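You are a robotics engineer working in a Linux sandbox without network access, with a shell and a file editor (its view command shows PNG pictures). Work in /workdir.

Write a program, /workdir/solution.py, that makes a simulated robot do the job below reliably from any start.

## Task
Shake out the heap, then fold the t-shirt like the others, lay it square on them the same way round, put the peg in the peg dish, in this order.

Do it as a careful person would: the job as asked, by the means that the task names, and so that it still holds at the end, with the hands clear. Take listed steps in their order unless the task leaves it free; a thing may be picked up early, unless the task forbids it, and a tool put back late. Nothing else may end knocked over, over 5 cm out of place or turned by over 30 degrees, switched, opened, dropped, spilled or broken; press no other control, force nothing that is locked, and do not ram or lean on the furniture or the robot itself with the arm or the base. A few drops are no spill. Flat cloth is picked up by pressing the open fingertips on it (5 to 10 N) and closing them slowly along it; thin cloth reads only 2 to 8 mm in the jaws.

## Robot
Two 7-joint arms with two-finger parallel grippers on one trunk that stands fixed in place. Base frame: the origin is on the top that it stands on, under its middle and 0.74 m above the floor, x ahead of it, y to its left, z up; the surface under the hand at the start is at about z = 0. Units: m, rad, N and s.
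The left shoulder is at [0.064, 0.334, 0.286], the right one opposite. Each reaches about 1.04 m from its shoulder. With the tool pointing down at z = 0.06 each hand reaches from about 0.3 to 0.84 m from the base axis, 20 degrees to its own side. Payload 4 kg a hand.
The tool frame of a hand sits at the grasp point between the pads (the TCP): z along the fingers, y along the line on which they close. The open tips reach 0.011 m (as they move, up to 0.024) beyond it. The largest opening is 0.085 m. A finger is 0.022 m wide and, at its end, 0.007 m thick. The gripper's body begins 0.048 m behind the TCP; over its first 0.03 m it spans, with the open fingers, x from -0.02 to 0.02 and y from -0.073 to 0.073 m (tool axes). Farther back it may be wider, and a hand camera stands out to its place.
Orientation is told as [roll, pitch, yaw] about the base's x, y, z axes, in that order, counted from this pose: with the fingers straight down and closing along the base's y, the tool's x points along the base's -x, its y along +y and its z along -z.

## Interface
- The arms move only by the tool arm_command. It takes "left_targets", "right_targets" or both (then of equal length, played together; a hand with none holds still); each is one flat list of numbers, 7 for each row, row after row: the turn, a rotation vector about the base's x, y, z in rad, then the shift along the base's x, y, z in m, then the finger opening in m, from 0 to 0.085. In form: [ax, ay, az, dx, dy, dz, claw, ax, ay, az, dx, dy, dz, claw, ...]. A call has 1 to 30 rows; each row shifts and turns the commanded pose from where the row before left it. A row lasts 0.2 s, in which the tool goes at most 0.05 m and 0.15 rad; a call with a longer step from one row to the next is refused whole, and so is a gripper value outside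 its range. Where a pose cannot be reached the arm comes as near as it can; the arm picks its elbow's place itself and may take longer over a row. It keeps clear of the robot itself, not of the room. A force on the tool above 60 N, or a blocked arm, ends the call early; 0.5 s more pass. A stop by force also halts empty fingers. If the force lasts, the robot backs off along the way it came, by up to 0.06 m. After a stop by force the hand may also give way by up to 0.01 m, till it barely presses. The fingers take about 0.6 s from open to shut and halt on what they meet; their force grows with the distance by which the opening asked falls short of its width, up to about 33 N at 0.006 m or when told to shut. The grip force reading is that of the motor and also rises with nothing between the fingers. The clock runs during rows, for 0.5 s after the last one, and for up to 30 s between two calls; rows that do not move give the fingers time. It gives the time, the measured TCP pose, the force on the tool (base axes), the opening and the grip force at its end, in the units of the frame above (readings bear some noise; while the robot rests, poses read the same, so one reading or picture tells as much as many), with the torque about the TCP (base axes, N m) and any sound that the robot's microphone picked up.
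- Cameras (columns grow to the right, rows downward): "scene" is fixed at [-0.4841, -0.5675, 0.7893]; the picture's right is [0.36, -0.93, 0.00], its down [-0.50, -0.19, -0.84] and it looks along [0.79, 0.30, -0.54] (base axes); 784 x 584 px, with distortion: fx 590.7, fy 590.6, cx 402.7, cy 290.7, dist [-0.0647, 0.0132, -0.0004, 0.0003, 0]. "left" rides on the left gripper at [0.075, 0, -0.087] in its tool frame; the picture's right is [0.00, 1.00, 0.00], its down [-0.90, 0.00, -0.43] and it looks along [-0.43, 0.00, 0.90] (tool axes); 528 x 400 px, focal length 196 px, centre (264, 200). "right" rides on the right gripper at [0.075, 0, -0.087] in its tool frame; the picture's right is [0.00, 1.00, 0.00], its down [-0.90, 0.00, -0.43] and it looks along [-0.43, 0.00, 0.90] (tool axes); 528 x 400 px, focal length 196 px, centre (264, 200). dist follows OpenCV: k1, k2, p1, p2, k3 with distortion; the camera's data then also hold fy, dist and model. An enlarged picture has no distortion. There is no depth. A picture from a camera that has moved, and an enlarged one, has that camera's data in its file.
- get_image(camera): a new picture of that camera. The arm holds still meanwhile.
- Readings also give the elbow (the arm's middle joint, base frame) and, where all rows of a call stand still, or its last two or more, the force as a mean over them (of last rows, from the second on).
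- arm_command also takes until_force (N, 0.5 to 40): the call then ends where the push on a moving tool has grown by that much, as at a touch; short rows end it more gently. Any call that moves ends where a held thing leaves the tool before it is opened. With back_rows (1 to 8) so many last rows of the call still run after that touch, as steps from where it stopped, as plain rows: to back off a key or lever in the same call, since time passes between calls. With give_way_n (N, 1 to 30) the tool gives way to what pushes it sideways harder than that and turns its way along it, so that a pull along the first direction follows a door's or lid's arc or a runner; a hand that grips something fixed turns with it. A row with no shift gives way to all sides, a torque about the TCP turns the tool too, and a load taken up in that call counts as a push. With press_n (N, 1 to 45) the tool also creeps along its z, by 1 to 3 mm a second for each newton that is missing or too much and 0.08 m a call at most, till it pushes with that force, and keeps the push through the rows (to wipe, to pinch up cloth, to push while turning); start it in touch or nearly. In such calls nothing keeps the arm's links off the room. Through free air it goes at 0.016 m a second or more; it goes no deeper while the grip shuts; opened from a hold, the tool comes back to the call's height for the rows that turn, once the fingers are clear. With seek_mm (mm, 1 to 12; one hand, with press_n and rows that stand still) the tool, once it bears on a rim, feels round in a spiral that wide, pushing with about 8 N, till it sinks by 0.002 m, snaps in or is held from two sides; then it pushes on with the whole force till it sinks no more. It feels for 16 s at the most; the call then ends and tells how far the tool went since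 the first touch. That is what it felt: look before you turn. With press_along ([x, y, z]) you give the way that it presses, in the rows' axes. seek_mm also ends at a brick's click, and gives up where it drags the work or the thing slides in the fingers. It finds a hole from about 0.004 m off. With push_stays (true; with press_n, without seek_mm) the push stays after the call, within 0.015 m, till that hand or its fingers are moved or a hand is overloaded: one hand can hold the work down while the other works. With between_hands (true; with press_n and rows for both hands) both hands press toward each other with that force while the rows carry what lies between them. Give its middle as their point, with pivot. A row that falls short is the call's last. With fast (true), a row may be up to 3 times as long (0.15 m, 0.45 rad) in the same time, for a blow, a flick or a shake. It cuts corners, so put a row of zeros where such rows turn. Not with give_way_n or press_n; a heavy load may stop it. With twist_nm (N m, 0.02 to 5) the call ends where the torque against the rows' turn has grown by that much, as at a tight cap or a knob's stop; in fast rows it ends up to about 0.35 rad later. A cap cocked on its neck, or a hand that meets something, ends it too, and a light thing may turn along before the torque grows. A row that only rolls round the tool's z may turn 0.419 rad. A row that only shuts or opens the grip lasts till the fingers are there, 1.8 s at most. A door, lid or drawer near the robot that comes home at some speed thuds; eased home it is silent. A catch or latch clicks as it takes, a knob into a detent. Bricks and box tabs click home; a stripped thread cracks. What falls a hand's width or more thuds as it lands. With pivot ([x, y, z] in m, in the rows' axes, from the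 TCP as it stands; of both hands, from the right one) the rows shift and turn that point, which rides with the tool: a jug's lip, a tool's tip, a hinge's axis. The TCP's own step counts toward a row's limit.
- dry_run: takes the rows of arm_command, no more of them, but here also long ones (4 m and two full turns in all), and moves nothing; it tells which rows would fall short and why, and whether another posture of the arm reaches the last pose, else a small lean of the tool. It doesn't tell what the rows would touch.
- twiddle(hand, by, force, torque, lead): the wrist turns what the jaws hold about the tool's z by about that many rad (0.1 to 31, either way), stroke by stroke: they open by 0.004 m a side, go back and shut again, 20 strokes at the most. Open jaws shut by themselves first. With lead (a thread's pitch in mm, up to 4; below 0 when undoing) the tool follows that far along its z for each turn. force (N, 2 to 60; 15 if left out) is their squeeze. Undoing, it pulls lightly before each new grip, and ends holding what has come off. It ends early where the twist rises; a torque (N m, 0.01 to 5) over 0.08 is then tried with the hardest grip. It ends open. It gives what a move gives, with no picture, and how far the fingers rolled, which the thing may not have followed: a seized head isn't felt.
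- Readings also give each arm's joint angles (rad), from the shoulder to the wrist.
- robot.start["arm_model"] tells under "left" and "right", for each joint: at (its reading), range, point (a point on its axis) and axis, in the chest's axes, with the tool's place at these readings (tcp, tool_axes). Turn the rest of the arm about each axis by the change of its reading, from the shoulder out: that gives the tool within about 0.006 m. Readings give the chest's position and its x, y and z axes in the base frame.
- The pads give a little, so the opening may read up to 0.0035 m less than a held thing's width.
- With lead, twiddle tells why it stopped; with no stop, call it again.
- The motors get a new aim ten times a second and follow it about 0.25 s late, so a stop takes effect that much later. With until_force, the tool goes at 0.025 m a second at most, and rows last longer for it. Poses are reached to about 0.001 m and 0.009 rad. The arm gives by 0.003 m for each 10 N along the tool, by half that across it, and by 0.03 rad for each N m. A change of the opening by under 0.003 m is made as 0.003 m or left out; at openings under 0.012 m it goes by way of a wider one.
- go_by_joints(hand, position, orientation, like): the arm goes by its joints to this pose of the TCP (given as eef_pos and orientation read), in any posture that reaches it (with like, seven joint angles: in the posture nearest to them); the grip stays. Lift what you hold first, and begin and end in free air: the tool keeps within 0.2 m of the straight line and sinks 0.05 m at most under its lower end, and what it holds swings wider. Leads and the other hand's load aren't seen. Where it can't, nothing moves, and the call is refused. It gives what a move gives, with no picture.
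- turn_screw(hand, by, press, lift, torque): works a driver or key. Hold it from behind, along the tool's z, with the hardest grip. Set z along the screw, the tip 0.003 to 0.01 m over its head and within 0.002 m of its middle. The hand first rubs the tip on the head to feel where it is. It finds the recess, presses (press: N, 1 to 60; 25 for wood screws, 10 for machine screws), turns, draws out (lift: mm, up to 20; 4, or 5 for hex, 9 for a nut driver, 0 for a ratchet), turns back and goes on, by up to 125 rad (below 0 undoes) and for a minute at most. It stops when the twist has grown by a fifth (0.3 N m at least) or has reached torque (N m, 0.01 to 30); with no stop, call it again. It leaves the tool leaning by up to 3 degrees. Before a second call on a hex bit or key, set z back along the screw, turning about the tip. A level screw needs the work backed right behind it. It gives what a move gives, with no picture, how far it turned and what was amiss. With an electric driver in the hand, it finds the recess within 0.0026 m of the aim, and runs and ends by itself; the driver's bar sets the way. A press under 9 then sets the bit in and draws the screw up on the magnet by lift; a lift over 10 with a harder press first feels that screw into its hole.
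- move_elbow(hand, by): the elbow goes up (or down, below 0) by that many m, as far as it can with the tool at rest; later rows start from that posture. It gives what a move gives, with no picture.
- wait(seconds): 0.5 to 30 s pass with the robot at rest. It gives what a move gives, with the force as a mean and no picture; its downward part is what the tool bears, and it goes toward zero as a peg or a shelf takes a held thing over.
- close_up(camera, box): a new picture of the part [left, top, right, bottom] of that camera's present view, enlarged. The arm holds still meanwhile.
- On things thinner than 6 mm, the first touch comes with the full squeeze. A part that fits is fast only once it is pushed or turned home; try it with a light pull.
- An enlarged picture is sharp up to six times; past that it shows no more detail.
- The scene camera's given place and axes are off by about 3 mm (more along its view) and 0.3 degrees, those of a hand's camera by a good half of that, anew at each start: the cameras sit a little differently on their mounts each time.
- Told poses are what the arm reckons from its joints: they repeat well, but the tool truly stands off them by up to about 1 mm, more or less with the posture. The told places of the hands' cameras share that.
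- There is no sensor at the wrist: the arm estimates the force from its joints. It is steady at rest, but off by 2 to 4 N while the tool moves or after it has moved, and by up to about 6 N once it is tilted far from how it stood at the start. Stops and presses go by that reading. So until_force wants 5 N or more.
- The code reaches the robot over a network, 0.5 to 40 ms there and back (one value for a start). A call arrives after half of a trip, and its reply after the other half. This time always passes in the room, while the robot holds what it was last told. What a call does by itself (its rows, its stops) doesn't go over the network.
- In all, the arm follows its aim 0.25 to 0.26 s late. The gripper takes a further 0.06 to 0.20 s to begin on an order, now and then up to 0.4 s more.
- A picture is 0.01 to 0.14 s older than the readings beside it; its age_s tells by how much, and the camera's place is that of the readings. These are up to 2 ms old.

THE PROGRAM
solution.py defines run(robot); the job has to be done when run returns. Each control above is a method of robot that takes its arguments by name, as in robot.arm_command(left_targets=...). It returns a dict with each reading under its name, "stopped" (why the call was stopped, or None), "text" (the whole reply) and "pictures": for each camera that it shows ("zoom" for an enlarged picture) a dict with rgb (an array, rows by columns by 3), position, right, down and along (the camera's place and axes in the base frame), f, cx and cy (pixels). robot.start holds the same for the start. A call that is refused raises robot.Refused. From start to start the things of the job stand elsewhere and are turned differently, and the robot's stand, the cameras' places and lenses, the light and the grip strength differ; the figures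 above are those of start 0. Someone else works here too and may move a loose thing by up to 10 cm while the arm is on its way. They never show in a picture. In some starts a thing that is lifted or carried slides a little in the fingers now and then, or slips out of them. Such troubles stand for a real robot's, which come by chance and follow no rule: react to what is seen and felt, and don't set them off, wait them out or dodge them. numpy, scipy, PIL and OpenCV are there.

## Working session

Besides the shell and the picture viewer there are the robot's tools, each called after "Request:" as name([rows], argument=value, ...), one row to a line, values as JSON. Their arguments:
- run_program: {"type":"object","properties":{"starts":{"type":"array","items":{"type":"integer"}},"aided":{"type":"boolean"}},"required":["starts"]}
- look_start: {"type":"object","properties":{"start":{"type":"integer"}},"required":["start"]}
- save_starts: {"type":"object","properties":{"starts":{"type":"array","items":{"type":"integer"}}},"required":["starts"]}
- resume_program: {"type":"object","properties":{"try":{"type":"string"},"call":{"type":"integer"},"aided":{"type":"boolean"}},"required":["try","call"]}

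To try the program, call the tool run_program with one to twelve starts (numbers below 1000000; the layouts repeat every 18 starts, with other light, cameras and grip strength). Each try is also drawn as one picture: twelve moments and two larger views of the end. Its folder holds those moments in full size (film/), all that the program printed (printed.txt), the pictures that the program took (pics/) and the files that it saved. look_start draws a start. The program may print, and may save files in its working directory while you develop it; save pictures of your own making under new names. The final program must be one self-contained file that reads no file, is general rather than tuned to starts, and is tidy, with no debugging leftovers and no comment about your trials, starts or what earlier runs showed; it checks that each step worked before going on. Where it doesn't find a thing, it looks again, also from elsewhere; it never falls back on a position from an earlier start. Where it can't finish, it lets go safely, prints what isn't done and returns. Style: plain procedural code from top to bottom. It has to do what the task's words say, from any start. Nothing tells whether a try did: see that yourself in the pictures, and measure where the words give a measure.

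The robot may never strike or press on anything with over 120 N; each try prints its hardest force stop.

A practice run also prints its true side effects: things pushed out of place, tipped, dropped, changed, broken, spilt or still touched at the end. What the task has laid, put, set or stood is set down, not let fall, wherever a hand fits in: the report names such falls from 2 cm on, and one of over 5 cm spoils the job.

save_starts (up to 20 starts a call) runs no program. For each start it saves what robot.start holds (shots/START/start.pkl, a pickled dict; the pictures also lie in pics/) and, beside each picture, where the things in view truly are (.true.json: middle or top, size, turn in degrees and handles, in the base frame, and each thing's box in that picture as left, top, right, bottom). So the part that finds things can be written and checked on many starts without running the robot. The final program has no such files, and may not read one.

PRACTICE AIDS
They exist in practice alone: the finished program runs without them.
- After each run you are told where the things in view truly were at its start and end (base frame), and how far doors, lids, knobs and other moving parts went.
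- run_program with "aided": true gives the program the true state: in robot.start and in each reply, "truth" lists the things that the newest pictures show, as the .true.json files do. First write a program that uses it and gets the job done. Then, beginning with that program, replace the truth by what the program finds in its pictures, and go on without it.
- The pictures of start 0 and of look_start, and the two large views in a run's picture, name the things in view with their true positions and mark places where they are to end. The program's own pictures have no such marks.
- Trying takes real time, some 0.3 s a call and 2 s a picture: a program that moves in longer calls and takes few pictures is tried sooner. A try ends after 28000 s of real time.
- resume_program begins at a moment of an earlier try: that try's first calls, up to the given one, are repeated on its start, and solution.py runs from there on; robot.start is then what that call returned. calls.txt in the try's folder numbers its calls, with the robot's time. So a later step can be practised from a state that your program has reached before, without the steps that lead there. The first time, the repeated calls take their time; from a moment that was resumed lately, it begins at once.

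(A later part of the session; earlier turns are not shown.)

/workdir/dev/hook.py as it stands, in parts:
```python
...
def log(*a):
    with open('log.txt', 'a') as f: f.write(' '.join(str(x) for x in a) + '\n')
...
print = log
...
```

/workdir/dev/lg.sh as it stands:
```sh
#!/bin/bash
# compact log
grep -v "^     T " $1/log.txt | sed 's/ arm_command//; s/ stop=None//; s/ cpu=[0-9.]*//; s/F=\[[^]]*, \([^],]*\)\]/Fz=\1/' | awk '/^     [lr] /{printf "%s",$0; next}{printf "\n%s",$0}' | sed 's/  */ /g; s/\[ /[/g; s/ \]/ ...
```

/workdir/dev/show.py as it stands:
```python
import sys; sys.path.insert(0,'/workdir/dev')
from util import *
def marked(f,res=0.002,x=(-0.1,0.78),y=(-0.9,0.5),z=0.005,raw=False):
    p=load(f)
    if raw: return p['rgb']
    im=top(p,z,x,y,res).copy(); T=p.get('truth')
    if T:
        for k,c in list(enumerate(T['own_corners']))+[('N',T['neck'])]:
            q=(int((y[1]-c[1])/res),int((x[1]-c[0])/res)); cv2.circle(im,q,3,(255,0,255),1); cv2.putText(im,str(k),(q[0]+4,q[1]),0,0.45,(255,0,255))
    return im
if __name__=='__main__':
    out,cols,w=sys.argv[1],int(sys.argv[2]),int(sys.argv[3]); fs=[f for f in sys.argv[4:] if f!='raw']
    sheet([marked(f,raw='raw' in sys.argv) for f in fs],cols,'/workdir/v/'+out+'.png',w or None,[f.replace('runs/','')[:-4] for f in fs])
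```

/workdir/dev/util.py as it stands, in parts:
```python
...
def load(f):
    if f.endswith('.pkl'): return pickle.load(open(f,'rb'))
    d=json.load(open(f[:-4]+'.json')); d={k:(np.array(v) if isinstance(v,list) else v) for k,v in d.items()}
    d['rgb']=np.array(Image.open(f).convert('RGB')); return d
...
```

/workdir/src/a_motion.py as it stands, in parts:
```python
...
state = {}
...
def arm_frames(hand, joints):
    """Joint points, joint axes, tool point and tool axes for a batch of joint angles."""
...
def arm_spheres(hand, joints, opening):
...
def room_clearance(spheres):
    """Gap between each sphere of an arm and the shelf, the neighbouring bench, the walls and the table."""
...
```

```bash
cd /workdir; for s in 20 23 25 27; do echo == $s; dev/lg.sh runs/010_start$s 'SEE|SETB|EXC|stop=|!!|FOLD|close_up|pinch rows=[89] ' | sed 's/q=\[[^]]*\]//g; s/o=\[[^]]*\]//g' | cut -c1-230; done; python dev/show.py a 7 280 runs/010_start20/p*z.pkl runs/010_start23/p*z.pkl; python dev/show.py b 7 280  runs/010_start25/p*z.pkl runs/010_start27/p*z.pkl
```

```text
== 20
#4 [7s t=0.0] close_up advance>look>enlarge 
SEE area 0.042 collar None
SEE loose None
#12 [215s t=22.7] advance>draw_out>take_lowest_tip>pinch rows=9 l [0.41 -0.102 0.028]  Fz=3.5 w=0.0047 f=35.9 
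#18 [481s t=46.2] advance>draw_out>take_lowest_tip>pinch rows=9 r [0.455 -0.202 0.028]  Fz=4.5 w=0.004 f=12.1 
#24 [627s t=0.0] close_up advance>look>enlarge 
SEE area 0.189 collar None
SEE loose (array([0.314, -0.161]), array([0.811, -0.586]))
#26 [686s t=66.3] advance>lay_open>pinch_pair>pinch rows=9 l [0.661 0.336 0.029]  Fz=-0.6 w=0.004 f=36.0  r [0.405 -0.208 0.028]  Fz=2.5 w=0.004 f=36.0 
#32 [852s t=0.0] close_up advance>look>enlarge 
SEE area 0.254 collar None
SEE loose None
#34 [884s t=88.4] advance>pinch rows=9 r [0.657 -0.37 0.03]  Fz=3.8 w=0.0045 f=35.8 
#39 [1162s t=109.2] advance>draw_out>take_lowest_tip>pinch rows=9 l [0.437 0.03 0.03]  Fz=6.1 w=0.0073 f=12.8 
#45 [1321s t=0.0] close_up advance>look>enlarge 
SEE area 0.126 collar None
SEE loose None
#47 [1447s t=132.3] advance>pinch rows=9 r [0.555 -0.237 0.032]  Fz=10.2 w=0.0067 f=29.4 
#52 [1706s t=153.8] advance>draw_out>take_lowest_tip>pinch rows=9 l [0.474 -0.105 0.029]  Fz=6.3 w=0.008 f=21.8 
#58 [1942s t=173.6] advance>draw_out>take_lowest_tip>pinch rows=9 r [0.437 -0.192 0.027]  Fz=2.3 w=0.0045 f=36.1 
#64 [2063s t=0.0] close_up look>enlarge 
== 23
#4 [7s t=0.0] close_up advance>look>enlarge 
SEE area 0.043 collar None
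SEE loose None
#12 [201s t=23.5] advance>draw_out>take_lowest_tip>pinch rows=9 l [0.408 -0.098 0.029]  Fz=3.8 w=0.0052 f=33.2 
#18 [424s t=43.2] advance>draw_out>take_lowest_tip>pinch rows=9 r [0.43 -0.243 0.027]  Fz=0.0 w=0.0044 f=32.7 
#24 [565s t=0.0] close_up advance>look>enlarge 
SEE area 0.191 collar None
SEE loose (array([0.343, -0.171]), array([0.799, -0.601]))
#26 [668s t=65.5] advance>lay_open>pinch_pair>pinch rows=9 l [0.662 0.341 0.028]  Fz=-1.4 w=0.0037 f=32.9  r [0.433 -0.22 0.028]  Fz=0.6 w=0.0041 f=8.5 
#32 [832s t=0.0] close_up advance>look>enlarge 
SEE area 0.264 collar (array([0.533, 0.262]), array([-0.027, -1.]))
SEE logo 0 neck -0.00784874 shape (array([0.437, 0.264]), array([0.097, -0.995])) 0.6734661198018369 0.1416791452010371
SEE corner (np.int64(1092), -1) [0.687 -0.184] shoulder [0.389 0.22]
SEE hem [0.425 -0.397]
#34 [883s t=87.5] advance>lay_open>pinch_pair>pinch rows=9 l [0.39 0.221 0.029]  Fz=0.9 w=0.0037 f=32.7  r [0.426 -0.397 0.027]  Fz=3.0 w=0.0044 f=32.9 
#40 [1059s t=0.0] close_up advance>look>enlarge 
SEE area 0.259 collar (array([0.536, 0.278]), array([0.043, -0.999]))
SEE logo 0 neck 0.052173376 shape (array([0.43 , 0.274]), array([0.123, -0.992])) 0.6806636983277167 0.12506255188218054
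SEE corner (np.int64(1078), -1) [0.673 -0.241] shoulder [0.395 0.227]
SEE hem [0.425 -0.392]
#42 [1104s t=106.2] advance>fold_sides>pinch_pair>pinch rows=8 l [0.397 0.227 0.028]  Fz=2.5 w=0.0041 f=33.7  r [0.426 -0.392 0.027]  Fz=1.9 w=0.0037 f=32.3 
#48 [1214s t=0.0] close_up advance>look>enlarge 
SEE area 0.176 collar (array([0.444, 0.268]), array([0.013, -1.]))
SEE logo 0 neck -0.0136835575 shape (array([0.426, 0.268]), array([0.04 , -0.999])) 0.6796420693545437 0.07892487395455079
SEE corner (np.int64(931), -1) [0.68 -0.155] shoulder [0.302 0.221]
SEE hem [0.402 -0.398]
#50 [1328s t=129.5] advance>lay_open>pinch_pair>pinch rows=9 l [0.303 0.221 0.029]  Fz=3.9 w=0.0037 f=32.4  r [0.402 -0.399 0.028]  Fz=5.2 w=0.0037 f=32.8 
#56 [1463s t=0.0] close_up advance>look>enlarge 
SEE area 0.22 collar (array([0.549, 0.275]), array([0.137, -0.991]))
SEE logo 0 neck -0.0058918 shape (array([0.435, 0.26]), array([0.185, -0.983])) 0.6801759448367809 0.11568146771212723
SEE corner (np.int64(1034), -1) [0.686 -0.216] shoulder [0.414 0.21]
SEE hem [0.523 -0.402]
#58 [1523s t=148.4] advance>lay_open>pinch_pair>pinch rows=9 l [0.414 0.209 0.029]  Fz=0.4 w=0.0044 f=19.8  r [0.523 -0.402 0.027]  Fz=0.2 w=0.0037 f=33.0 
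#64 [1659s t=0.0] close_up advance>look>enlarge 
SEE area 0.254 collar (array([0.548, 0.28]), array([0.066, -0.998]))
SEE logo 0 neck -0.012486458 shape (array([0.444, 0.273]), array([0.093, -0.996])) 0.6683671353444302 0.11919153716166844
SEE corner (np.int64(900), -1) [0.658 -0.277] shoulder [0.408 0.23]
SEE hem [0.412 -0.381]
#66 [1707s t=168.2] advance>lay_open>pinch_pair>pinch rows=9 l [0.408 0.229 0.028]  Fz=1.4 w=0.0041 f=33.2  r [0.413 -0.38 0.027]  Fz=2.4 w=0.0041 f=32.6 
#72 [1839s t=0.0] close_up look>enlarge 
== 25
#4 [6s t=0.0] close_up advance>look>enlarge 
SEE area 0.044 collar None
SEE loose None
#12 [229s t=24.5] advance>draw_out>take_lowest_tip>pinch rows=9 l [0.441 -0.154 0.028]  Fz=3.4 w=0.0048 f=30.0 
#18 [465s t=45.0] advance>draw_out>take_lowest_tip>pinch rows=9 r [0.401 -0.298 0.026]  Fz=-0.7 w=0.004 f=29.9 
#24 [607s t=0.0] close_up advance>look>enlarge 
SEE area 0.196 collar None
SEE loose (array([0.331, -0.207]), array([0.763, -0.646]))
#26 [656s t=64.5] advance>lay_open>pinch_pair>pinch rows=9 l [0.682 0.281 0.026]  Fz=-4.2 w=0.0032 f=29.2  r [0.418 -0.262 0.028]  Fz=-0.6 w=0.0032 f=29.4 
#32 [822s t=0.0] close_up advance>look>enlarge 
SEE area 0.267 collar (array([0.512, 0.211]), array([0.004, -1.]))
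SEE logo 0 neck -0.0066845417 shape (array([0.427, 0.211]), array([0.134, -0.991])) 0.6892877104263361 0.1491088465125763
SEE corner (np.int64(1109), -1) [0.698 -0.155] shoulder [0.369 0.162]
SEE hem [0.451 -0.461]
#34 [944s t=90.3] advance>lay_open>pinch_pair>pinch rows=9 l [0.369 0.162 0.028]  Fz=1.1 w=0.0044 f=9.4  r [0.45 -0.461 0.028]  Fz=1.8 w=0.0036 f=29.7 
#40 [1095s t=0.0] close_up advance>look>enlarge 
SEE area 0.266 collar (array([0.545, 0.24]), array([0.044, -0.999]))
SEE logo 0 neck -0.004323244 shape (array([0.439, 0.235]), array([0.096, -0.995])) 0.6846608441120555 0.13114317866411843
SEE corner (np.int64(924), -1) [0.677 -0.255] shoulder [0.404 0.191]
SEE hem [0.415 -0.432]
#42 [1172s t=115.3] advance>lay_open>pinch_pair>pinch rows=9 l [0.405 0.192 0.029]  Fz=1.4 w=0.0048 f=29.9  r [0.415 -0.432 0.029]  Fz=2.2 w=0.0044 f=8.0 
#48 [1301s t=0.0] close_up advance>look>enlarge 
SEE area 0.259 collar (array([0.562, 0.244]), array([-0.055, -0.998]))
SEE logo 0 neck -0.013602972 shape (array([0.46 , 0.249]), array([0.065, -0.998])) 0.6896720505594358 0.1290955285747268
SEE corner (np.int64(919), -1) [0.697 -0.212] shoulder [0.416 0.199]
SEE hem [0.411 -0.426]
#50 [1406s t=139.0] advance>lay_open>pinch_pair>pinch rows=9 l [0.418 0.198 0.029]  Fz=2.4 w=0.004 f=9.5  r [0.411 -0.426 0.027]  Fz=1.0 w=0.004 f=10.8 
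#56 [1542s t=0.0] close_up advance>look>enlarge 
SEE area 0.263 collar (array([0.548, 0.237]), array([0.081, -0.997]))
SEE logo 0 neck 0.03123188 shape (array([0.453, 0.23]), array([0.071, -0.997])) 0.6798899391177485 0.12622810719699032
SEE corner (np.int64(1089), -1) [0.663 -0.298] shoulder [0.408 0.187]
SEE hem [0.403 -0.436]
#58 [1652s t=161.4] advance>fold_sides>pinch_pair>pinch rows=8 l [0.409 0.186 0.029]  Fz=-0.2 w=0.0036 f=29.8  r [0.404 -0.436 0.027]  Fz=4.5 w=0.0048 f=7.8 
#64 [1790s t=0.0] close_up look>enlarge 
== 27
#4 [8s t=0.0] close_up advance>look>enlarge 
SEE area 0.048 collar None
SEE loose None
#12 [233s t=25.5] advance>draw_out>take_lowest_tip>pinch rows=9 l [0.368 -0.173 0.027]  Fz=2.8 w=0.0032 f=43.4 
#18 [461s t=45.4] advance>draw_out>take_lowest_tip>pinch rows=9 r [0.4 -0.321 0.027]  Fz=1.6 w=0.0036 f=37.1 
#24 [618s t=0.0] close_up advance>look>enlarge 
SEE area 0.169 collar None
SEE loose None
#26 [726s t=68.0] advance>pinch rows=9 r [0.568 -0.434 0.028]  Fz=-3.0 w=0.0032 f=11.7 
 !! the left upper arm leant on something, up to 9 N 
#31 [885s t=85.0] advance>draw_out>take_lowest_tip>pinch rows=9 l [0.489 0.042 0.028]  Fz=1.0 w=0.0048 f=27.8 
#37 [1079s t=0.0] close_up advance>look>enlarge 
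SEE area 0.19 collar (array([0.289, 0.115]), array([0.855, -0.518]))
SEE logo 290 neck -0.010020018 shape (array([0.299, 0.132]), array([0.567, -0.824])) 0.4709557151604815 0.18058126919524584
SEE corner None None shoulder None
SEE loose (array([0.296, -0.242]), array([0.697, -0.717]))
#39 [1127s t=105.4] advance>lay_open>pinch_pair>pinch rows=9 l [0.569 0.277 0.028]  Fz=-0.1 w=0.0036 f=43.2  r [0.378 -0.305 0.028]  Fz=5.7 w=0.0048 f=27.3 
#45 [1265s t=0.0] close_up advance>look>enlarge 
SEE area 0.143 collar None
SEE loose None
#47 [1316s t=124.8] advance>pinch rows=9 r [0.361 -0.555 0.029]  Fz=2.9 w=0.0043 f=43.7 
#51 [1476s t=137.9] advance>draw_out>take_lowest_tip>pinch rows=10 stop=stopped in row 10 (left hand): the arm was blocked (upper arm on something outside); the commanded pose is now the measured one l [0.548 0.021 0.034]  Fz=1.2 
 !! the left upper arm leant on something, up to 70 N 
 !! hardest press of base, trunk or arm so far 70 N
 !! stops so far 1
 !! stopped in row 10 (left hand) the arm was blocked (upper arm on something outside); the commanded pose is now the measured one
SETBACK stopped in row 10 (left hand): the arm was blocked (upper arm on something outside); the commanded pose is now the measured one
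 !! the left upper arm leant on something, up to 5 N 
 !! hardest press of base, trunk or arm so far 70 N
 !! stops so far 1
 !! hardest press of base, trunk or arm so far 70 N
 !! stops so far 1
 !! hardest press of base, trunk or arm so far 70 N
 !! stops so far 1
#56 [1548s t=0.0] close_up advance>look>enlarge 
SEE area 0.065 collar None
SEE loose None
#57 [1566s t=148.4] advance>pinch rows=9 r [0.343 -0.268 0.024]  Fz=10.2 w=0.0607 f=3.2 
 !! hardest press of base, trunk or arm so far 70 N
 !! stops so far 1
#58 [1622s t=152.3] advance>pinch rows=9 r [0.344 -0.268 0.03]  Fz=6.8 w=0.0048 f=44.0 
 !! hardest press of base, trunk or arm so far 70 N
 !! stops so far 1
 !! hardest press of base, trunk or arm so far 70 N
 !! stops so far 1
 !! hardest press of base, trunk or arm so far 70 N
 !! stops so far 1
#62 [1789s t=165.3] advance>draw_out>take_lowest_tip>pinch rows=10 stop=stopped in row 7 (left hand): the arm was blocked (upper arm on something outside); the commanded pose is now the measured one l [0.553 -0.062 0.095]  Fz=-1.8
 !! the left upper arm leant on something, up to 59 N 
 !! hardest press of base, trunk or arm so far 70 N
 !! stops so far 2
 !! stopped in row 7 (left hand) the arm was blocked (upper arm on something outside); the commanded pose is now the measured one
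SETBACK stopped in row 7 (left hand): the arm was blocked (upper arm on something outside); the commanded pose is now the measured one
 !! hardest press of base, trunk or arm so far 70 N
 !! stops so far 2
 !! hardest press of base, trunk or arm so far 70 N
 !! stops so far 2
 !! hardest press of base, trunk or arm so far 70 N
 !! stops so far 2
#67 [1880s t=0.0] close_up look>enlarge 
```

View /workdir/v/a.png

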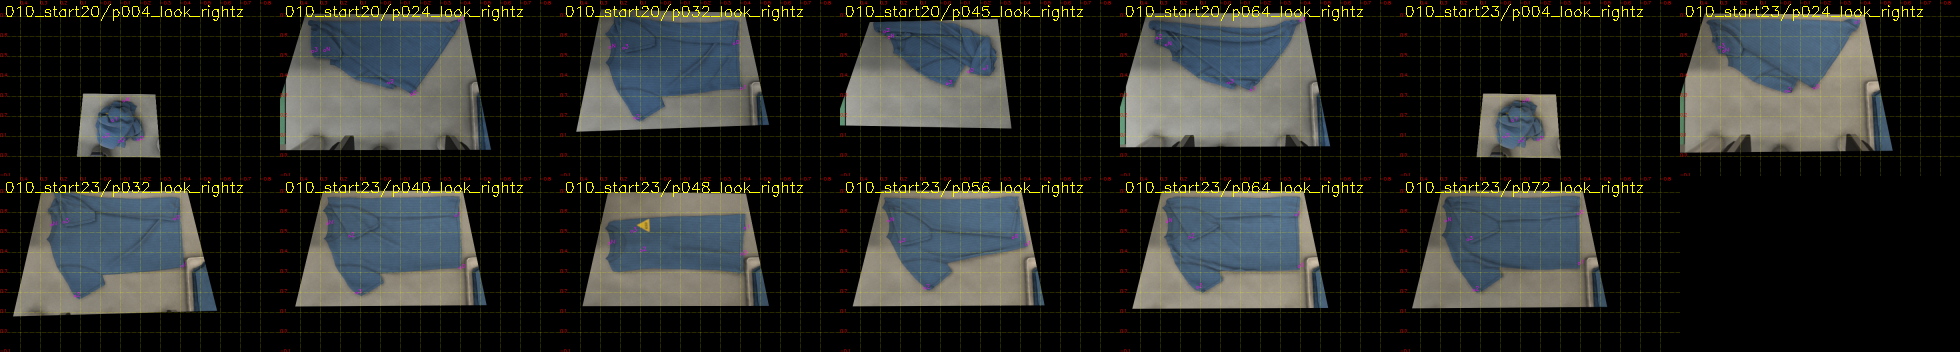

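View /workdir/v/b.png

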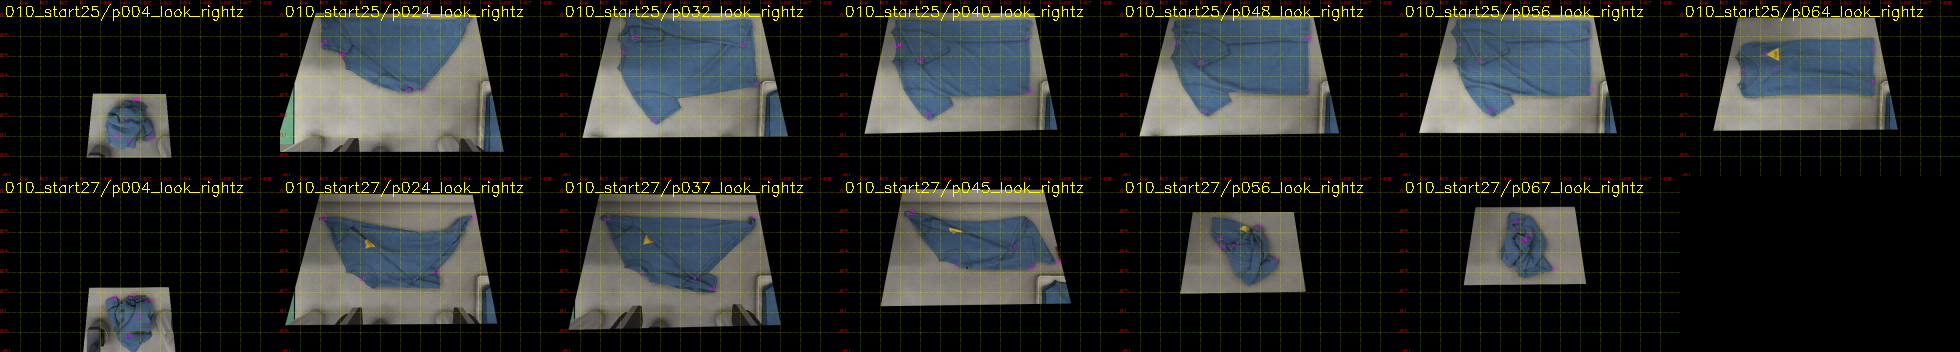

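```bash
cd /workdir; dev/lg.sh runs/010_start27 | sed -n '24,36p;52,66p' | cut -c1-300; cat runs/010_start27/printed.txt | head; ls runs/010_start27 | head -30
```

```text
#22 [617s t=56.7] advance>look>overview rows=7 l [0.191 0.068 0.38] o=[0.01 0.09 2.] Fz=0.1 w=0.0852 f=0.0 q=[1.17 0.01 0.01 1.62 0.05 1.6 -0.01] r [0.33 -0.147 0.5] o=[0.14 0.02 3.14] Fz=-1.3 w=0.0852 f=0.0 q=[0.44 -0.02 -0.22 1.27 0.08 1.76 -0.64]
#23 [618s t=0.0] get_image advance>look>overview>photograph 
#24 [618s t=0.0] close_up advance>look>enlarge 
SEE area 0.169 collar None
SEE loose None
#25 [627s t=60.3] advance>pinch rows=10 r [0.568 -0.434 0.022] o=[0.48 -0.09 2.93] Fz=1.5 w=0.0604 f=0.3 q=[-0.22 0.74 -0. 2.1 0.08 -0.18 -0.07]
#26 [726s t=68.0] advance>pinch rows=9 r [0.568 -0.434 0.028] o=[0.47 -0.09 2.93] Fz=-3.0 w=0.0032 f=11.7 q=[-0.22 0.72 -0. 2.1 0.08 -0.15 -0.07]
#27 [789s t=74.8] advance>draw_out>take_lowest_tip rows=22 l [0.19 0.068 0.38] o=[-0.09 -0.07 2.] Fz=-0.5 w=0.0852 f=0.2 q=[1.09 -0.07 0.09 1.7 -0.1 1.5 0.14] r [0.47 -0.018 0.88] o=[1.18 1.07 3.36] Fz=-6.6 w=0.0032 f=10.7 q=[0.38 -0.13 -0.1 1.13 -0.46 0.59 -0.16]
#28 [831s t=78.5] advance>draw_out>take_lowest_tip rows=12 l [0.379 -0. 0.36] o=[0.15 -0.17 2.34] Fz=-1.1 w=0.0852 f=0.0 q=[1.02 0.18 0.29 1.51 -0.09 1.23 0.08] r [0.36 -0.417 0.366] o=[0.03 -0.12 3.34] Fz=-1.8 w=0.0032 f=10.6 q=[0.1 -0.05 0.26 1.72 0.13 1.42 0.34]
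#29 [831s t=0.0] get_image advance>draw_out>take_lowest_tip>photograph 
#30 [847s t=81.2] advance>draw_out>take_lowest_tip>pinch rows=10 l [0.489 0.042 0.022] o=[0.08 0.29 1.3] Fz=3.5 w=0.06 f=0.7 q=[0.69 0.92 -0.1 1.46 0.42 0.96 0.81]
 !! the left upper arm leant on something, up to 9 N 
#31 [885s t=85.0] advance>draw_out>take_lowest_tip>pinch rows=9 l [0.489 0.042 0.028] o=[0.08 0.29 1.3] Fz=1.0 w=0.0048 f=27.8 q=[0.69 0.91 -0.1 1.45 0.43 0.97 0.8]
#43 [1263s t=118.3] advance>look>overview rows=7 l [0.19 0.068 0.38] o=[-0.03 0. 2.] Fz=-2.0 w=0.0852 f=0.1 q=[1.16 -0.04 0.08 1.67 -0.02 1.53 0.07] r [0.33 -0.146 0.499] o=[0.15 0.02 3.15] Fz=-0.3 w=0.0852 f=0.0 q=[2.33 0.22 2.07 1.31 -0.17 1.78 -0.3]
#44 [1264s t=0.0] get_image advance>look>overview>photograph 
#45 [1265s t=0.0] close_up advance>look>enlarge 
SEE area 0.143 collar None
SEE loose None
#46 [1275s t=121.4] advance>pinch rows=10 r [0.36 -0.556 0.024] o=[-0.16 0.12 2.5] Fz=8.1 w=0.0604 f=2.1 q=[2.13 -0.78 2.69 1.9 0.44 0.77 -0.35]
#47 [1316s t=124.8] advance>pinch rows=9 r [0.361 -0.555 0.029] o=[-0.15 0.13 2.5] Fz=2.9 w=0.0043 f=43.7 q=[2.13 -0.77 2.68 1.9 0.44 0.78 -0.36]
#48 [1400s t=131.6] advance>draw_out>take_lowest_tip rows=21 l [0.189 0.068 0.38] o=[-0.09 -0.07 2.] Fz=-0.9 w=0.0852 f=0.1 q=[1.12 -0.07 0.12 1.7 -0.1 1.5 0.14] r [0.469 -0.018 0.879] o=[1.09 1.13 4.16] Fz=-6.5 w=0.004 f=43.7 q=[1.01 -0.14 0.42 1.09 -0.34 0.65 0.54]
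#49 [1450s t=135.3] advance>draw_out>take_lowest_tip rows=12 l [0.38 -0. 0.362] o=[0.16 -0.17 2.34] Fz=0.0 w=0.0852 f=0.0 q=[0.97 0.18 0.22 1.51 -0.06 1.23 0.06] r [0.36 -0.417 0.365] o=[0.18 -0.21 4.13] Fz=0.2 w=0.004 f=43.7 q=[0.69 -0.23 0.61 1.87 0.36 1.3 0.84]
#50 [1451s t=0.0] get_image advance>draw_out>take_lowest_tip>photograph 
#51 [1476s t=137.9] advance>draw_out>take_lowest_tip>pinch rows=10 stop=stopped in row 10 (left hand): the arm was blocked (upper arm on something outside); the commanded pose is now the measured one l [0.548 0.021 0.034] o=[0.12 0.44 1.3] Fz=1.2 w=0.06 f=0.0 q=[0.76 1.06 -0.02 1.12 0.45 1.21 0.84]
 !! the left upper arm leant on something, up to 70 N 
 !! hardest press of base, trunk or arm so far 70 N
 !! stops so far 1
 !! stopped in row 10 (left hand) the arm was blocked (upper arm on something outside); the commanded pose is now the measured one
calls.txt
film
film.png
log.txt
p003_overview_right.pkl
p004_look_rightz.pkl
p006_overview_right.pkl
p010_take_lowest_tip_left.pkl
p016_take_lowest_tip_right.pkl
p023_overview_right.pkl
p024_look_rightz.pkl
p029_take_lowest_tip_left.pkl
p036_overview_right.pkl
p037_look_rightz.pkl
p044_overview_right.pkl
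p045_look_rightz.pkl
p050_take_lowest_tip_left.pkl
p055_overview_right.pkl
p056_look_rightz.pkl
p061_take_lowest_tip_left.pkl
p066_overview_right.pkl
p067_look_rightz.pkl
pics
printed.txt
s001.st
s002.st
s003.st
s004.st
s005.st
s006.st
```

```bash
cd /workdir; cat > dev/t5.py <<'EOF'
import sys; sys.path.insert(0,'/workdir/dev'); from util import *
exec(''.join(open('/workdir/src/'+f).read() for f in ('a_motion.py','b_vision.py')))
np.set_printoptions(precision=3,suppress=True,linewidth=200)
state['corner']=load('runs/010_start27/p050_take_lowest_tip_left.pkl')['corner']; print(state['corner'])
for q in ([0.69,0.92,-0.1,1.46,0.42,0.96,0.81],[0.76,1.06,-0.02,1.12,0.45,1.21,0.84]):
    s=arm_spheres('left',np.array([q]),np.array([0.06])); print(s[0,:6],room_clearance(s))
EOF
python dev/t5.py; dev/lg.sh runs/010_start27 | grep -E '^#6[12] ' | cut -c1-400;  python dev/show.py a 3 640 raw runs/010_start23/p0{32,40,48}*z.pkl runs/010_start25/p0{40,56,64}*z.pkl
```

```text
[0.644 0.433]
[[0.137 0.266 0.362]
 [0.202 0.213 0.426]
 [0.261 0.164 0.485]
 [0.318 0.117 0.541]
 [0.355 0.077 0.484]
 [0.392 0.036 0.428]] [[ 0.092  0.04  -0.004  0.054  0.072  0.105  0.137  0.122  0.123  0.124  0.1    0.091  0.081  0.082  0.037]]
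[[ 0.14   0.254  0.348]
 [ 0.206  0.191  0.399]
 [ 0.268  0.133  0.446]
 [ 0.326  0.077  0.492]
 [ 0.372  0.032  0.447]
 [ 0.418 -0.014  0.402]] [[0.09  0.025 0.016 0.068 0.116 0.148 0.12  0.078 0.074 0.071 0.067 0.089 0.045 0.092 0.051]]
#61 [1756s t=0.0] get_image advance>draw_out>take_lowest_tip>photograph 
#62 [1789s t=165.3] advance>draw_out>take_lowest_tip>pinch rows=10 stop=stopped in row 7 (left hand): the arm was blocked (upper arm on something outside); the commanded pose is now the measured one l [0.553 -0.062 0.095] o=[0.11 0.39 1.3] Fz=-1.8 w=0.0595 f=0.0 q=[0.81 1.06 -0.02 0.85 0.34 1.38 0.93]
```

View /workdir/v/a.png

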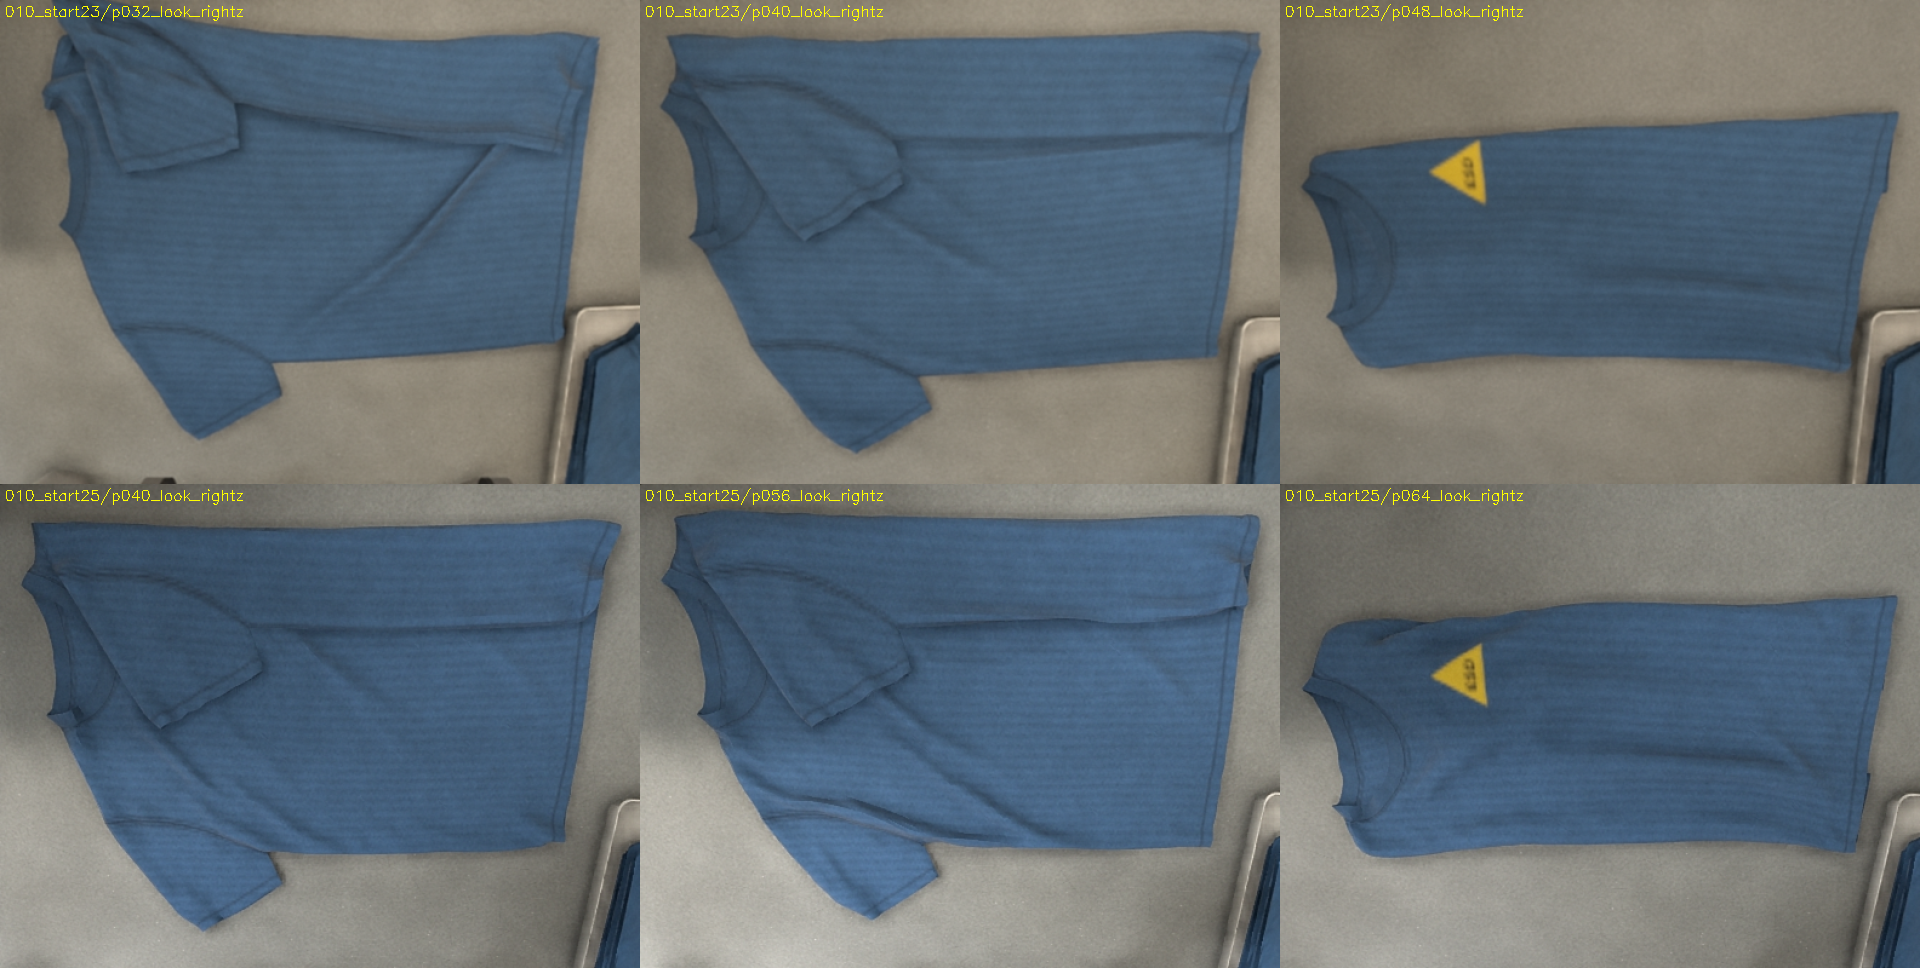

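```bash
cd /workdir; cat > dev/t5.py <<'EOF'
import sys,re; sys.path.insert(0,'/workdir/dev'); from util import *
exec(''.join(open('/workdir/src/'+f).read() for f in ('a_motion.py','b_vision.py')))
np.set_printoptions(precision=3,suppress=True,linewidth=200)
def gaps(q,wall,edge):
    P=arm_frames('left',np.array([q]))[0][0]
    s=np.r_[np.linspace(P[1],P[3],40),np.linspace(P[3],P[5],30)]; out=[]
    for low, high in (([wall - 0.365, edge - 0.255, 0.36], [2, 2, 0.38]), ([wall - 0.35, edge - 0.24, 0.38], [2, 2, 0.47])):
        o=np.maximum(low-s,s-high); d=np.linalg.norm(np.maximum(o,0),axis=1); out+=[d.min(),d.argmin()]
    return np.array(out)
for q in ([0.69,0.92,-0.1,1.46,0.42,0.96,0.81],[0.76,1.06,-0.02,1.12,0.45,1.21,0.84],[0.81,1.06,-0.02,0.85,0.34,1.38,0.93]): print(gaps(q,0.644,0.433))
rows=[]
for d in sorted(glob.glob('runs/0[01][089]*')):
    c=load(sorted(glob.glob(d+'/p*.pkl'))[0])['corner']
    for l in open(d+'/log.txt'):
        m=re.match(r'     l .*q=\[(.*)\]',l)
        if m:
            q=np.array(m.group(1).split(),float); g=gaps(q,*c); rows.append((min(g[0],g[2]),d,g,q))
for r in sorted(rows,key=lambda r:r[0])[:25]: print(r[1:])
EOF
python dev/t5.py; grep -l "leant" runs/*/log.txt; cat shots/9/pics/*scene*.true.json | head -60 | tr -d '\n ' | cut -c1-1500
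```

```text
[ 0.087 24.     0.046 30.   ]
[ 0.062 26.     0.062 28.   ]
[ 0.071 25.     0.075 28.   ]
('runs/010_start27', array([ 0.087, 24.   ,  0.046, 30.   ]), array([ 0.69,  0.92, -0.1 ,  1.46,  0.42,  0.96,  0.81]))
('runs/010_start27', array([ 0.089, 24.   ,  0.047, 30.   ]), array([ 0.69,  0.91, -0.1 ,  1.45,  0.43,  0.97,  0.8 ]))
('runs/010_start27', array([ 0.062, 26.   ,  0.062, 28.   ]), array([ 0.76,  1.06, -0.02,  1.12,  0.45,  1.21,  0.84]))
('runs/010_start27', array([ 0.071, 25.   ,  0.075, 28.   ]), array([ 0.81,  1.06, -0.02,  0.85,  0.34,  1.38,  0.93]))
('runs/010_start27', array([ 0.072, 25.   ,  0.083, 27.   ]), array([0.84, 1.09, 0.46, 1.6 , 0.6 , 0.84, 0.84]))
('runs/010_start27', array([ 0.073, 25.   ,  0.08 , 27.   ]), array([0.83, 1.07, 0.45, 1.6 , 0.6 , 0.85, 0.85]))
('runs/009_start10', array([ 0.074, 25.   ,  0.081, 27.   ]), array([0.85, 1.07, 0.32, 1.26, 0.32, 1.16, 0.74]))
('runs/010_start25', array([ 0.075, 65.   ,  0.094, 65.   ]), array([ 0.83,  0.68,  0.28,  2.04, -0.02,  0.59,  0.85]))
('runs/010_start23', array([ 0.075, 62.   ,  0.088, 57.   ]), array([0.53, 0.67, 0.03, 2.06, 0.38, 0.6 , 0.66]))
('runs/010_start23', array([ 0.091, 31.   ,  0.076, 35.   ]), array([0.48, 1.08, 0.25, 1.12, 0.29, 1.1 , 1.08]))
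('runs/010_start23', array([ 0.096, 31.   ,  0.076, 35.   ]), array([0.48, 1.06, 0.21, 1.14, 0.32, 1.08, 1.04]))
('runs/009_start10', array([ 0.077, 25.   ,  0.084, 27.   ]), array([0.86, 1.06, 0.46, 1.51, 0.41, 0.96, 0.72]))
('runs/009_start12', array([ 0.078, 25.   ,  0.084, 28.   ]), array([0.85, 1.06, 0.3 , 1.28, 0.37, 1.15, 0.7 ]))
('runs/010_start25', array([ 0.088, 56.   ,  0.078, 44.   ]), array([0.62, 1.02, 0.35, 1.23, 0.11, 0.9 , 1.06]))
('runs/010_start23', array([ 0.078, 62.   ,  0.093, 58.   ]), array([0.55, 0.68, 0.04, 2.07, 0.38, 0.58, 0.65]))
('runs/010_start25', array([ 0.079, 62.   ,  0.094, 59.   ]), array([0.75, 0.74, 0.2 , 1.93, 0.24, 0.69, 0.79]))
('runs/010_start25', array([ 0.079, 62.   ,  0.094, 59.   ]), array([0.75, 0.74, 0.2 , 1.93, 0.24, 0.69, 0.79]))
('runs/009_start12', array([ 0.079, 25.   ,  0.084, 28.   ]), array([0.85, 1.05, 0.43, 1.53, 0.46, 0.94, 0.67]))
('runs/010_start23', array([ 0.079, 63.   ,  0.096, 64.   ]), array([0.67, 0.68, 0.24, 2.06, 0.17, 0.56, 0.9 ]))
('runs/010_start23', array([ 0.079, 63.   ,  0.092, 59.   ]), array([0.64, 0.7 , 0.25, 1.97, 0.04, 0.63, 0.92]))
('runs/010_start23', array([ 0.11 , 51.   ,  0.079, 35.   ]), array([0.48, 1.01, 0.02, 1.34, 0.74, 0.93, 0.61]))
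('runs/010_start25', array([ 0.079, 65.   ,  0.099, 64.   ]), array([ 0.84,  0.7 ,  0.28,  2.04, -0.02,  0.58,  0.85]))
('runs/010_start23', array([ 0.095, 31.   ,  0.08 , 35.   ]), array([0.49, 1.07, 0.26, 1.14, 0.26, 1.07, 1.09]))
('runs/010_start23', array([ 0.08 , 63.   ,  0.096, 63.   ]), array([0.67, 0.69, 0.24, 2.06, 0.17, 0.56, 0.9 ]))
('runs/010_start23', array([ 0.098, 31.   ,  0.08 , 35.   ]), array([0.49, 1.06, 0.26, 1.14, 0.24, 1.06, 1.09]))
runs/005_start19/log.txt
runs/005_start37/log.txt
runs/005_start42/log.txt
runs/010_start27/log.txt
{"time_s":0.0,"things":[{"name":"blueworkt-shirt","centre":[0.081,-0.165,0.041],"corners":[[-0.021,-0.095,0.009],[0.016,-0.249,0.06],[0.18,-0.229,0.008],[0.157,-0.036,0.009]],"top_z":0.132,"own_corners":[[0.176,-0.153,0.009],[0.073,-0.187,0.001],[0.168,-0.058,0.008],[0.156,-0.229,0.001]],"lies_open":0.12,"neck":[-0.024,-0.131,0.004],"box":[250,376,387,503]},{"name":"peg","centre":[0.39,-0.601,0.009],"size":[0.014,0.08,0.018],"yaw":-71.0,"tilt":0,"foot_top_z":[0.0,0.018],"box":[575,340,599,375]},{"name":"pegdish","top":[0.388,-0.71,0.004],"size":[0.119,0.099],"yaw":-15.0},{"name":"pegdish","centre":[0.388,-0.71,0.015],"size":[0.125,0.105,0.03],"yaw":-15.0,"tilt":0,"foot_top_z":[0.0,0.03],"box":[610,332,678,396]},{"name":"laundrytote","centre":[0.403,0.364,0.423],"size":[0.31,0.24,0.085],"yaw":-90.0,"tilt":0,"foot_top_z":[0.38,0.465],"box":[-5,67,192,168]}]}
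```

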